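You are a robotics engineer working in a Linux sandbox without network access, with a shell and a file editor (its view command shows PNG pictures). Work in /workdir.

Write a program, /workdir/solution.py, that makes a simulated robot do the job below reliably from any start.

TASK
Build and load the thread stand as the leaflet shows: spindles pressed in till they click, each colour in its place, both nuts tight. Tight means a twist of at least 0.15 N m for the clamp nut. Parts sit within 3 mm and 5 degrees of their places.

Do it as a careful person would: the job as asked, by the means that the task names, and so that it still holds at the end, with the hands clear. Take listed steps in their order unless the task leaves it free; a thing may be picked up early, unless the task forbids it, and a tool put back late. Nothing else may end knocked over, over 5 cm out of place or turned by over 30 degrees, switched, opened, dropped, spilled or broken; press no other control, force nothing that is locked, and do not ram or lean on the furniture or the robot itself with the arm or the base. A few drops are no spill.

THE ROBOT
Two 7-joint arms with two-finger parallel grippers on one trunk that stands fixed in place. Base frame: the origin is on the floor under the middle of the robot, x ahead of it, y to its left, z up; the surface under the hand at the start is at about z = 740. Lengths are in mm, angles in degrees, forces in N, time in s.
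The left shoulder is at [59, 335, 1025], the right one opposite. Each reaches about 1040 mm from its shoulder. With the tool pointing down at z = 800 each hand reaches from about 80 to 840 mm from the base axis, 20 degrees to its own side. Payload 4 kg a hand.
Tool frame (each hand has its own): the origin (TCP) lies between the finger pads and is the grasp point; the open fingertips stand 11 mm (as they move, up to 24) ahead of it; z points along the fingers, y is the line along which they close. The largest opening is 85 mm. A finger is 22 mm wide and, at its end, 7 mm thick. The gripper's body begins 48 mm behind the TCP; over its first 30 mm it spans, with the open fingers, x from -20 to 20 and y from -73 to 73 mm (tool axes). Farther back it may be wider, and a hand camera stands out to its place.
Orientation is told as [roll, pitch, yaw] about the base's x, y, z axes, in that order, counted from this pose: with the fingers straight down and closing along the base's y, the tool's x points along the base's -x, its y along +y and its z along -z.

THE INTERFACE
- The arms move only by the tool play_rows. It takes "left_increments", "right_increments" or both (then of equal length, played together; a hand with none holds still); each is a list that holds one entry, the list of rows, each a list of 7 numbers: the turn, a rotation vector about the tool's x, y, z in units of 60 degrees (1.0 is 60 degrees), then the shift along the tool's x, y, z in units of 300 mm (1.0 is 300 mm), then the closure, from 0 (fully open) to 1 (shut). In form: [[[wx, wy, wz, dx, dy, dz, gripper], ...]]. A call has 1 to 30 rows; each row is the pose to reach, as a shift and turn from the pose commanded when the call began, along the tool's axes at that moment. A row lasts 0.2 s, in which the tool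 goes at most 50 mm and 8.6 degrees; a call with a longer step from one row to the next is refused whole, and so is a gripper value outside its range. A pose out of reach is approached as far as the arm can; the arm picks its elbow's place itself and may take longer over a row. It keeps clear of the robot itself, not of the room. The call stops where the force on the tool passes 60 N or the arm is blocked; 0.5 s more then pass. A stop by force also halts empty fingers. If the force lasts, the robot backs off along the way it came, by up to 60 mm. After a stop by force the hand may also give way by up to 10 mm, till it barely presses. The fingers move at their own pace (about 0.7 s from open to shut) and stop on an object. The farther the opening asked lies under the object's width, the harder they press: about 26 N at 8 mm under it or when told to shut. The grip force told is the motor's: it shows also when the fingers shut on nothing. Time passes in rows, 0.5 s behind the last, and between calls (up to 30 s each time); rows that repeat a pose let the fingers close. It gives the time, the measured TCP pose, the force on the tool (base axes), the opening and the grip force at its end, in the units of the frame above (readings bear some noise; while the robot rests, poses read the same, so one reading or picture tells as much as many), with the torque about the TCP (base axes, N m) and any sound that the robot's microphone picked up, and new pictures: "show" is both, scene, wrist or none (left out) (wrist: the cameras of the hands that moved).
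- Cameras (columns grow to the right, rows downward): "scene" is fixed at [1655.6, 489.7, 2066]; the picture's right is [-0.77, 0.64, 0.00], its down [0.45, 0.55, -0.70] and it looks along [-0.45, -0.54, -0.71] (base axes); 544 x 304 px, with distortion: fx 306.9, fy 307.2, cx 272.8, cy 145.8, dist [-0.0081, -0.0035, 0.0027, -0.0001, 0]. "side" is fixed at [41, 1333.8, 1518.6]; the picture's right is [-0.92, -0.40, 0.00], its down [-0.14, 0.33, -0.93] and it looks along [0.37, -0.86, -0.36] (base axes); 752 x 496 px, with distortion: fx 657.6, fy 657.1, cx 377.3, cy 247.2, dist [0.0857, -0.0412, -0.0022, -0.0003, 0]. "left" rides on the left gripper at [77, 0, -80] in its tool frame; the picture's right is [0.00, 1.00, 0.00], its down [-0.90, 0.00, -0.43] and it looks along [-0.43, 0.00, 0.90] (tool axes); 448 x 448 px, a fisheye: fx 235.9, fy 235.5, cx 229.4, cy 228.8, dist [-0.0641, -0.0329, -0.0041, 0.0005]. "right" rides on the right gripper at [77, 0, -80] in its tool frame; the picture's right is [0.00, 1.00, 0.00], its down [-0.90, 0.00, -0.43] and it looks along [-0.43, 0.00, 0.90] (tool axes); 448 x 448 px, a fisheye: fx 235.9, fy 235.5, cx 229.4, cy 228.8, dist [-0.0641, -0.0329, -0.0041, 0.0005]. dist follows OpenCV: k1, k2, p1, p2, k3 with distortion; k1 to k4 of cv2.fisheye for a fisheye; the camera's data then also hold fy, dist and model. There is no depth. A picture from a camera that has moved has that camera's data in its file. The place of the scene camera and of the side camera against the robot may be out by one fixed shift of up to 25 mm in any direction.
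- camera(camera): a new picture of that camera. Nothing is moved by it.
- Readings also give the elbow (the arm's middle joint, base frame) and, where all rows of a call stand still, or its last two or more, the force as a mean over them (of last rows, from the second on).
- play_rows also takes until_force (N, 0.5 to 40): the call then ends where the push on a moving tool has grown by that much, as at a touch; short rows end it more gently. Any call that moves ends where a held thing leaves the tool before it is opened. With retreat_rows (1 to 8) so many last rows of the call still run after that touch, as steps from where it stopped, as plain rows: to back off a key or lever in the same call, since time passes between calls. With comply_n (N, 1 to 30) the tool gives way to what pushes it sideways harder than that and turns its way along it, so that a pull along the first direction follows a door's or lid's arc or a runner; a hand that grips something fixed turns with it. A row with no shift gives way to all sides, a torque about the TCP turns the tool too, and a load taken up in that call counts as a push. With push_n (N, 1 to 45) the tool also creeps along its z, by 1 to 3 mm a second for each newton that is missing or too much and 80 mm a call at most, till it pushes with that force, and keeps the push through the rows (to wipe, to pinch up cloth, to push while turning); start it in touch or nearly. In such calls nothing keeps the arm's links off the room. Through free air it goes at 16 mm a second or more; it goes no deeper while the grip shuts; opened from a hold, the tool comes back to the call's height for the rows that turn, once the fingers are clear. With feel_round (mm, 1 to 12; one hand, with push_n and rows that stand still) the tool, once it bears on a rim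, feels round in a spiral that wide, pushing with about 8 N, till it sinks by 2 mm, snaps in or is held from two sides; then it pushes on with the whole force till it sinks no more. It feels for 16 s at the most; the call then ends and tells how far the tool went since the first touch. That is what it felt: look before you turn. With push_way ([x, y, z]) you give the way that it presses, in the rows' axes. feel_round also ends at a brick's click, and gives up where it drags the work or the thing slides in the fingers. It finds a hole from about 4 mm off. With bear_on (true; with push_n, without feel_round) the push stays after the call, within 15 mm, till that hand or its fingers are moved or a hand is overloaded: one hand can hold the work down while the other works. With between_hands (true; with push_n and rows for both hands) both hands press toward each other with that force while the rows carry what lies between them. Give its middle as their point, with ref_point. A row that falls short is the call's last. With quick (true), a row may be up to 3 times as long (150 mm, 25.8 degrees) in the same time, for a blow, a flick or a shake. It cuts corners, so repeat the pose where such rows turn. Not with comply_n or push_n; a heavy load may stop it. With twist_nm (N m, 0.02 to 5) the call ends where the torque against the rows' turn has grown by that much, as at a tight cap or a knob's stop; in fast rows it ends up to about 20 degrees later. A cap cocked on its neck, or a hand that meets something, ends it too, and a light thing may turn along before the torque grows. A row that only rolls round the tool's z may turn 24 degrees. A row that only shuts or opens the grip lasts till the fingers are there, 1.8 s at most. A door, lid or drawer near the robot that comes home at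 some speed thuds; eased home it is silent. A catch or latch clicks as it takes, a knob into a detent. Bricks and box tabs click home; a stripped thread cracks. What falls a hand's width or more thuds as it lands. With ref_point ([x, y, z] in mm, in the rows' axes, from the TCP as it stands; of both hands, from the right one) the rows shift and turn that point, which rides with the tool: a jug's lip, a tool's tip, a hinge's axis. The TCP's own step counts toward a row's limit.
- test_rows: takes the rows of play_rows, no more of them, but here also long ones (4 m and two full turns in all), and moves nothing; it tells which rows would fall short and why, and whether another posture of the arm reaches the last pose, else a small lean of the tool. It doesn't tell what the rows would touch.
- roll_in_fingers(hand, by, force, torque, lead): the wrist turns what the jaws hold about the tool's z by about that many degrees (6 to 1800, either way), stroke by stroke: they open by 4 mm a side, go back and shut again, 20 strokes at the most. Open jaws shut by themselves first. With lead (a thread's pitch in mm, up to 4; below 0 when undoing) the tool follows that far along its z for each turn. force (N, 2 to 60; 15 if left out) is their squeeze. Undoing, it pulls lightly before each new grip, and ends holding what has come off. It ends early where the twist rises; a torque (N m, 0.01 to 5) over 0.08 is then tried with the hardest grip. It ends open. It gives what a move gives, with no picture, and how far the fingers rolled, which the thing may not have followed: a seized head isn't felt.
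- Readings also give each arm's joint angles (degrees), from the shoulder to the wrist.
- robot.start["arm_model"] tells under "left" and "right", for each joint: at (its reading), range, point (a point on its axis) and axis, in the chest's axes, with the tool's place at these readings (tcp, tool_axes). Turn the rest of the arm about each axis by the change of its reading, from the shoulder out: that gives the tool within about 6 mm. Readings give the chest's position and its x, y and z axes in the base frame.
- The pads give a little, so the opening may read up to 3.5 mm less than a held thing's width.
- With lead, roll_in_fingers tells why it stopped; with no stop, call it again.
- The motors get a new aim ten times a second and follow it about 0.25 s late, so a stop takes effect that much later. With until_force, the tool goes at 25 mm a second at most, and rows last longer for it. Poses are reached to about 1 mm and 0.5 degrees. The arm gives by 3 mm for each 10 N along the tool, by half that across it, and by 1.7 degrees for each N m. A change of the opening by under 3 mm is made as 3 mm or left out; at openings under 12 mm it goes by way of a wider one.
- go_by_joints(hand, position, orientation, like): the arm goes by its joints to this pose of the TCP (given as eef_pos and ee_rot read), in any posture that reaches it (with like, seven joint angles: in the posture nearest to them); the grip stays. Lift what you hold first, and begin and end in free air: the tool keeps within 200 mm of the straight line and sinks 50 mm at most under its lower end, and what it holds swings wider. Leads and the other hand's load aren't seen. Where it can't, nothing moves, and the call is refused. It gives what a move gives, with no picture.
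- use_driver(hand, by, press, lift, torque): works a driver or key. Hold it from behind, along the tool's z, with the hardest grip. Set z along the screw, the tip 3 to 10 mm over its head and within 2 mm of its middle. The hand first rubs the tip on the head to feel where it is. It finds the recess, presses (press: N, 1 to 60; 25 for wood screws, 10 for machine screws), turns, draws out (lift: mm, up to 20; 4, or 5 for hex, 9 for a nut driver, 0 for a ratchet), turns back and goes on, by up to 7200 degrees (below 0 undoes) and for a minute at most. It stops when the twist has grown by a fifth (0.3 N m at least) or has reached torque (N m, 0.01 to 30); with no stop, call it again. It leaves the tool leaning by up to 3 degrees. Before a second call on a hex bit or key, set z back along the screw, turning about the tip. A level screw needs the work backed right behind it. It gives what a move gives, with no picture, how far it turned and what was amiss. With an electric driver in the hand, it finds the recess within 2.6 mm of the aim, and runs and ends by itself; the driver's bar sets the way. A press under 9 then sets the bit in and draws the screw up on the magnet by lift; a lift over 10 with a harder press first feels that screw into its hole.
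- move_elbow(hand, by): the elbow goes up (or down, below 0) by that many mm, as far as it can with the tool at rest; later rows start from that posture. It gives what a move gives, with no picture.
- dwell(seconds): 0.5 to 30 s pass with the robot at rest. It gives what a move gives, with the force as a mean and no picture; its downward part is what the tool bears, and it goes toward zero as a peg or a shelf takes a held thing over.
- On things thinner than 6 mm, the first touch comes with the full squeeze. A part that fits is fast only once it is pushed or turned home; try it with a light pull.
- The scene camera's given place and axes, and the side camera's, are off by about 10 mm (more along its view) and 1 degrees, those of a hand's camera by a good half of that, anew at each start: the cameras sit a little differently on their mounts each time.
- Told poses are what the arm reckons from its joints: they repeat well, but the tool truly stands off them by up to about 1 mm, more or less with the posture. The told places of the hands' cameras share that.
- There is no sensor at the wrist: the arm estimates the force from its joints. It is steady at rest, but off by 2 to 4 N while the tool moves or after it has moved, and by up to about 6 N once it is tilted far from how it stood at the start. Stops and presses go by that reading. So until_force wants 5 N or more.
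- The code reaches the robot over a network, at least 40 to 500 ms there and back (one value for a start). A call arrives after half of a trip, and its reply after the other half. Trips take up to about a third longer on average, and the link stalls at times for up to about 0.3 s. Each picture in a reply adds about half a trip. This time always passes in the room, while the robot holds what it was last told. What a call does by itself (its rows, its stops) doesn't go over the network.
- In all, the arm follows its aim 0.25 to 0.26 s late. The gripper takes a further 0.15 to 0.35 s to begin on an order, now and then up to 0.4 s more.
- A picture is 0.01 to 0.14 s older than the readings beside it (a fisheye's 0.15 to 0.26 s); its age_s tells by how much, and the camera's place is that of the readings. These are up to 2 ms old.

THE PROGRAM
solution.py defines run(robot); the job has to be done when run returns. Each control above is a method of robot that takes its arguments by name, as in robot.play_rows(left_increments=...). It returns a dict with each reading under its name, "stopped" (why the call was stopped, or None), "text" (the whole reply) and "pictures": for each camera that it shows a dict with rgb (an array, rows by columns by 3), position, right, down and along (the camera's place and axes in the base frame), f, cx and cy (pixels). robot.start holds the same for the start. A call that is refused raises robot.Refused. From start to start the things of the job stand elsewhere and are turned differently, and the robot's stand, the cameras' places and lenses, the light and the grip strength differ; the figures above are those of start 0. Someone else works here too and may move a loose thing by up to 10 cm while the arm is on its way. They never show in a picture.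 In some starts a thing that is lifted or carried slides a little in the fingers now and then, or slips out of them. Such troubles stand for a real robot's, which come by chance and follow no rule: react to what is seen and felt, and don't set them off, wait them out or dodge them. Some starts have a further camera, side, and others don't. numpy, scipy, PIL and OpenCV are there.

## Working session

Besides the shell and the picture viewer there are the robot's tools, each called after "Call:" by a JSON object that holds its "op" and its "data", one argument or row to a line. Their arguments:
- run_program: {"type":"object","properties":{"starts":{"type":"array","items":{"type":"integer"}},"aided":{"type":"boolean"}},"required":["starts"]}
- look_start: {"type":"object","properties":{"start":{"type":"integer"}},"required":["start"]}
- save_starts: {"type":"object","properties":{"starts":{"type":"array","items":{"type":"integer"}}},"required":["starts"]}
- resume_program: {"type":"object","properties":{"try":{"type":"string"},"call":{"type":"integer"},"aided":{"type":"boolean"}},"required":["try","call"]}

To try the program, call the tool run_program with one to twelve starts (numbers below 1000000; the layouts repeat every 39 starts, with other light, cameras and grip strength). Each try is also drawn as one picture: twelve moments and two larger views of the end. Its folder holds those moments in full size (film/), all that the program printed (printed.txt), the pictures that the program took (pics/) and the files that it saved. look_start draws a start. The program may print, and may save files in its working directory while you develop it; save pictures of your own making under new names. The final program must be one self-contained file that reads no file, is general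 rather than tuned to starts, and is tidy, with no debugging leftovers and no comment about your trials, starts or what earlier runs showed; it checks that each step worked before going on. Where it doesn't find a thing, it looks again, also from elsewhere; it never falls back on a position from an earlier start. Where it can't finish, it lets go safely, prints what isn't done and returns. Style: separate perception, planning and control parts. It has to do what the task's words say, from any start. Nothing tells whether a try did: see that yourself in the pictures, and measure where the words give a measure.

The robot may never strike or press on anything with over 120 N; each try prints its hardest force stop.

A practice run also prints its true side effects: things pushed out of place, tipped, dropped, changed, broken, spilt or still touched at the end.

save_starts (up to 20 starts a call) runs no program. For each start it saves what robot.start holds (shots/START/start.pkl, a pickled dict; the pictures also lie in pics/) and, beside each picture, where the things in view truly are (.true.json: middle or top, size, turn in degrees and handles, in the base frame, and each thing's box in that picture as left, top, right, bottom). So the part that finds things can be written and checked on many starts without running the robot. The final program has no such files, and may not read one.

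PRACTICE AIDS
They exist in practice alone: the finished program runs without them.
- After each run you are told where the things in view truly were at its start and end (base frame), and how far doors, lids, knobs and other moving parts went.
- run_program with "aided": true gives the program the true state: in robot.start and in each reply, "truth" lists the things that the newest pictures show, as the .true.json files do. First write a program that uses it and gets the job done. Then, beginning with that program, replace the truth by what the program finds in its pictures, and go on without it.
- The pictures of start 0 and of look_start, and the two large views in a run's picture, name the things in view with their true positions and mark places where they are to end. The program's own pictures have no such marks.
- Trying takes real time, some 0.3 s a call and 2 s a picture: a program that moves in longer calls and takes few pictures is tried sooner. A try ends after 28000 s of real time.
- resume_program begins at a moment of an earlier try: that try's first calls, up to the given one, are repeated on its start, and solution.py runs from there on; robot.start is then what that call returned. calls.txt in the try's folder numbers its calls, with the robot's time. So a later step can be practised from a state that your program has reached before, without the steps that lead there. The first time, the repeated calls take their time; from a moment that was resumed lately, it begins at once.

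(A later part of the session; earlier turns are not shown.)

```bash
cd /workdir && cut -c1-400 runs/012_start0/log.txt | tail -22; grep -n -B1 -A3 "force on the tool changed" runs/011_start0/log.txt | cut -c1-300 | head -50; cut -c1-600 runs/009_start0/log.txt | head -12
```

```text
move t 203.3 left [450.2, 14.5, 1049.4] [-0.4, -60.0, -89.7] F [-2.8, 0.0, 1.1] T [-0.24, -0.22, 0.23] gap 85.3 0.1 stop None
move t 204.6 left [449.5, 150.1, 1050.1] [-0.1, -60.1, -89.8] F [-2.3, 0.4, 1.0] T [-0.22, -0.39, -0.03] gap 85.3 0.1 stop None
   J cost [0.] dq 140.0 low 1046 spare 34 drift [ -5.   6. -12.  -0.   7.   2.  -8.] n 24
transit t 210.0 left [400.0, 350.5, 1080.7] [0.0, 0.2, 90.1] F [-0.6, 1.0, -3.3] T [0.07, -0.29, -0.17] gap 85.3 0.1 stop None
     dt 5.4 err [-0.3  0.4 -0.6 -0.2  0.3  0.3 -0.4]
   J cost [0.] dq 51.0 low 999 spare 41 drift [-2.  1. -4. -0.  2.  0. -2.] n 8
transit t 212.5 right [504.9, -192.4, 1019.5] [0.0, -0.1, -90.1] F [0.0, 0.7, -1.4] T [0.07, 0.16, 0.03] gap 24.8 25.7 stop None
     dt 2.5 err [-0.   0.1 -0.3  0.1  0.3 -0.  -0.3]
move t 213.4 right [504.7, -193.1, 959.1] [0.1, 0.0, -90.0] F [-0.1, 0.8, -0.2] T [0.01, -0.09, -0.08] gap 24.8 25.9 stop None
[]
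move t 216.1 right [505.1, -192.4, 945.3] [0.1, 0.0, -90.1] F [0.3, -0.2, 0.0] T [0.21, -0.15, 0.11] gap 24.8 25.6 stop stopped in row 10 (right hand): the force on the tool changed by as much as was asked; the commanded pose now lies on the row's line, as far along as the tool got
    >> ["stopped in row 10 (right hand): the force on the tool changed by as much as was asked; the commanded pose now lies on the row's line, as far along as the tool got"]
[]
roll t 281.7 right [506.5, -191.9, 942.1] [0.8, 0.1, -9.9] F [0.1, 0.7, -1.3] T [-0.11, -0.05, -0.03] gap 38.1 0.1 stop None
    >> ['fingers rolled: 1000.0', 'strokes: 6']
[]
roll t 340.8 right [504.6, -193.4, 941.5] [-0.2, -0.1, -9.9] F [-0.4, 0.3, -2.1] T [0.01, -0.16, -0.09] gap 38.1 0.1 stop None
    >> ['fingers rolled: 720.0', 'strokes: 5']
[]
roll t 392.7 right [505.8, -192.6, 940.1] [0.9, 0.0, 128.0] F [-0.6, 0.4, -0.9] T [-0.03, -0.15, -0.09] gap 38.1 0.0 stop the twist at the wrist rose to the torque asked for
    >> ['fingers rolled: 451.0', 'strokes: 5', 'stopped: the twist at the wrist rose to the torque asked for']
[]
17-   TRUTH red mini cone [546.0, 7.0, 856.0] -178.0 0
18:move t 95.6 left [544.6, 7.2, 835.1] [0.1, 0.1, 90.2] F [-2.3, 1.5, 2.3] T [-0.09, -0.35, 0.1] gap 38.4 25.6 stop stopped in row 14 (left hand): the force on the tool changed by as much as was asked; the commanded pose now lies on the row's line, as far along as the tool got
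19:    >> ["stopped in row 14 (left hand): the force on the tool changed by as much as was asked; the commanded pose now lies on the row's line, as far along as the tool got"]
20-   TRUTH red mini cone [545.0, 7.0, 808.0] -178.0 0
21-move t 96.8 left [544.6, 7.2, 835.1] [0.2, 0.1, 90.2] F [-2.2, 1.4, 2.0] T [-0.1, -0.35, 0.1] gap 50.3 0.1 stop None
22-move t 97.9 left [545.6, 7.3, 930.1] [0.1, 0.2, 90.2] F [-0.9, 1.0, -1.7] T [-0.08, -0.34, -0.07] gap 50.3 0.0 stop None
--
35-   TRUTH spare bobbin [449.0, -192.0, 785.0] 172.0 1
36:move t 112.0 left [448.0, -192.8, 793.4] [0.2, -0.1, -0.1] F [-0.4, 0.4, 1.2] T [0.19, 0.05, -0.04] gap 20.7 25.7 stop stopped in row 7 (left hand): the force on the tool changed by as much as was asked; the commanded pose now lies on the row's line, as far along as the tool got
37:    >> ["stopped in row 7 (left hand): the force on the tool changed by as much as was asked; the commanded pose now lies on the row's line, as far along as the tool got"]
38-   TRUTH spare bobbin [448.0, -193.0, 775.0] 172.0 1
39-move t 113.2 left [448.9, -192.4, 793.3] [0.2, -0.1, -0.1] F [-0.1, 1.0, -0.2] T [-0.14, -0.2, -0.07] gap 31.6 0.1 stop None
40-move t 114.1 left [449.9, -191.9, 880.2] [0.1, 0.0, -0.1] F [0.0, 1.5, -0.3] T [-0.27, -0.16, 0.0] gap 31.6 0.1 stop None
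--
72-   TRUTH square post [506.0, -193.0, 877.0] -90.0 0
73:move t 151.3 right [505.9, -192.8, 908.9] [0.0, 0.2, -89.7] F [-1.0, 0.7, -0.1] T [-0.07, -0.22, 0.04] gap 13.9 25.6 stop stopped in row 15 (right hand): the force on the tool changed by as much as was asked; the commanded pose now lies on the row's line, as far along as the tool got
74:    >> ["stopped in row 15 (right hand): the force on the tool changed by as much as was asked; the commanded pose now lies on the row's line, as far along as the tool got"]
75-   TRUTH square post [505.0, -193.0, 840.0] -90.0 0
76-move t 152.7 right [505.9, -192.8, 908.9] [0.0, 0.2, -89.7] F [-0.8, 1.1, -1.0] T [-0.02, -0.25, 0.05] gap 40.5 0.0 stop None
77-move t 153.8 right [504.3, -193.2, 1000.7] [0.2, 0.4, -90.3] F [-0.9, -0.1, -2.2] T [0.19, -0.19, -0.26] gap 40.5 0.1 stop None
--
104-move t 181.9 right [505.1, -192.4, 960.1] [0.2, -0.1, -90.2] F [-0.5, 0.3, -1.7] T [0.13, -0.21, -0.18] gap 0.0 20.5 stop None
105:move t 184.2 right [505.5, -192.5, 948.1] [0.3, 0.0, -90.1] F [0.6, 0.4, 0.1] T [0.1, -0.02, 0.0] gap 0.0 16.0 stop stopped in row 8 (right hand): the force on the tool changed by as much as was asked; the commanded pose now lies on the row's line, as far along as the tool got
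106:    >> ["stopped in row 8 (right hand): the force on the tool changed by as much as was asked; the commanded pose now lies on the row's line, as far along as the tool got"]
107-roll t 186.3 right [505.5, -192.6, 948.1] [0.3, 0.0, -90.1] F [0.6, 0.5, -0.4] T [0.09, -0.01, -0.01] gap 0.0 21.1 stop the jaws are shut, and hold nothing
108-    >> ['fingers rolled: 0.0', 'strokes: 0', 'stopped: the jaws are shut, and hold nothing']
109-roll t 188.5 right [505.5, -192.6, 948.1] [0.3, 0.0, -90.1] F [0.6, 0.5, -0.4] T [0.1, 0.0, -0.01] gap 0.0 21.0 stop the jaws are shut, and hold nothing
move t 56.6 right [534.5, -7.0, 812.4] [0.2, 64.2, -119.9] F [-0.5, 1.2, -3.6] T [0.58, -0.31, -0.07] gap 12.9 25.3 stop None
   TRUTH cone spindle [544.0, 8.0, 802.0] 149.0 1
move t 57.7 right [534.8, -7.0, 809.6] [0.3, 64.2, -119.9] F [-1.0, 0.8, -3.7] T [0.53, -0.35, -0.07] gap 12.9 25.7 stop None
   TRUTH cone spindle [544.0, 8.0, 799.0] 149.0 1
move t 58.9 right [534.8, -7.2, 807.7] [0.3, 64.2, -119.8] F [-0.5, 1.3, -1.8] T [0.33, -0.28, -0.1] gap 12.9 25.1 stop None
   TRUTH cone spindle [544.0, 7.0, 797.0] 149.0 1
move t 60.0 right [534.8, -7.4, 805.3] [0.2, 64.2, -119.9] F [-0.3, 1.1, -2.6] T [0.33, -0.28, 0.03] gap 12.9 25.2 stop None
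   TRUTH cone spindle [545.0, 7.0, 795.0] 149.0 1
move t 61.2 right [535.0, -7.4, 803.3] [0.2, 64.2, -119.9] F [-1.2, 1.7, -2.9] T [0.3, -0.39, -0.02] gap 12.9 24.4 stop None
   TRUTH cone spindle [545.0, 7.0, 793.0] 149.0 1
move t 62.4 right [535.0, -7.5, 801.4] [0.2, 64.2, -119.9] F [-1.2, 1.6, -3.3] T [0.44, -0.39, -0.09] gap 12.9 25.2 stop None
   TRUTH cone spindle [545.0, 7.0, 791.0] 149.0 1
```

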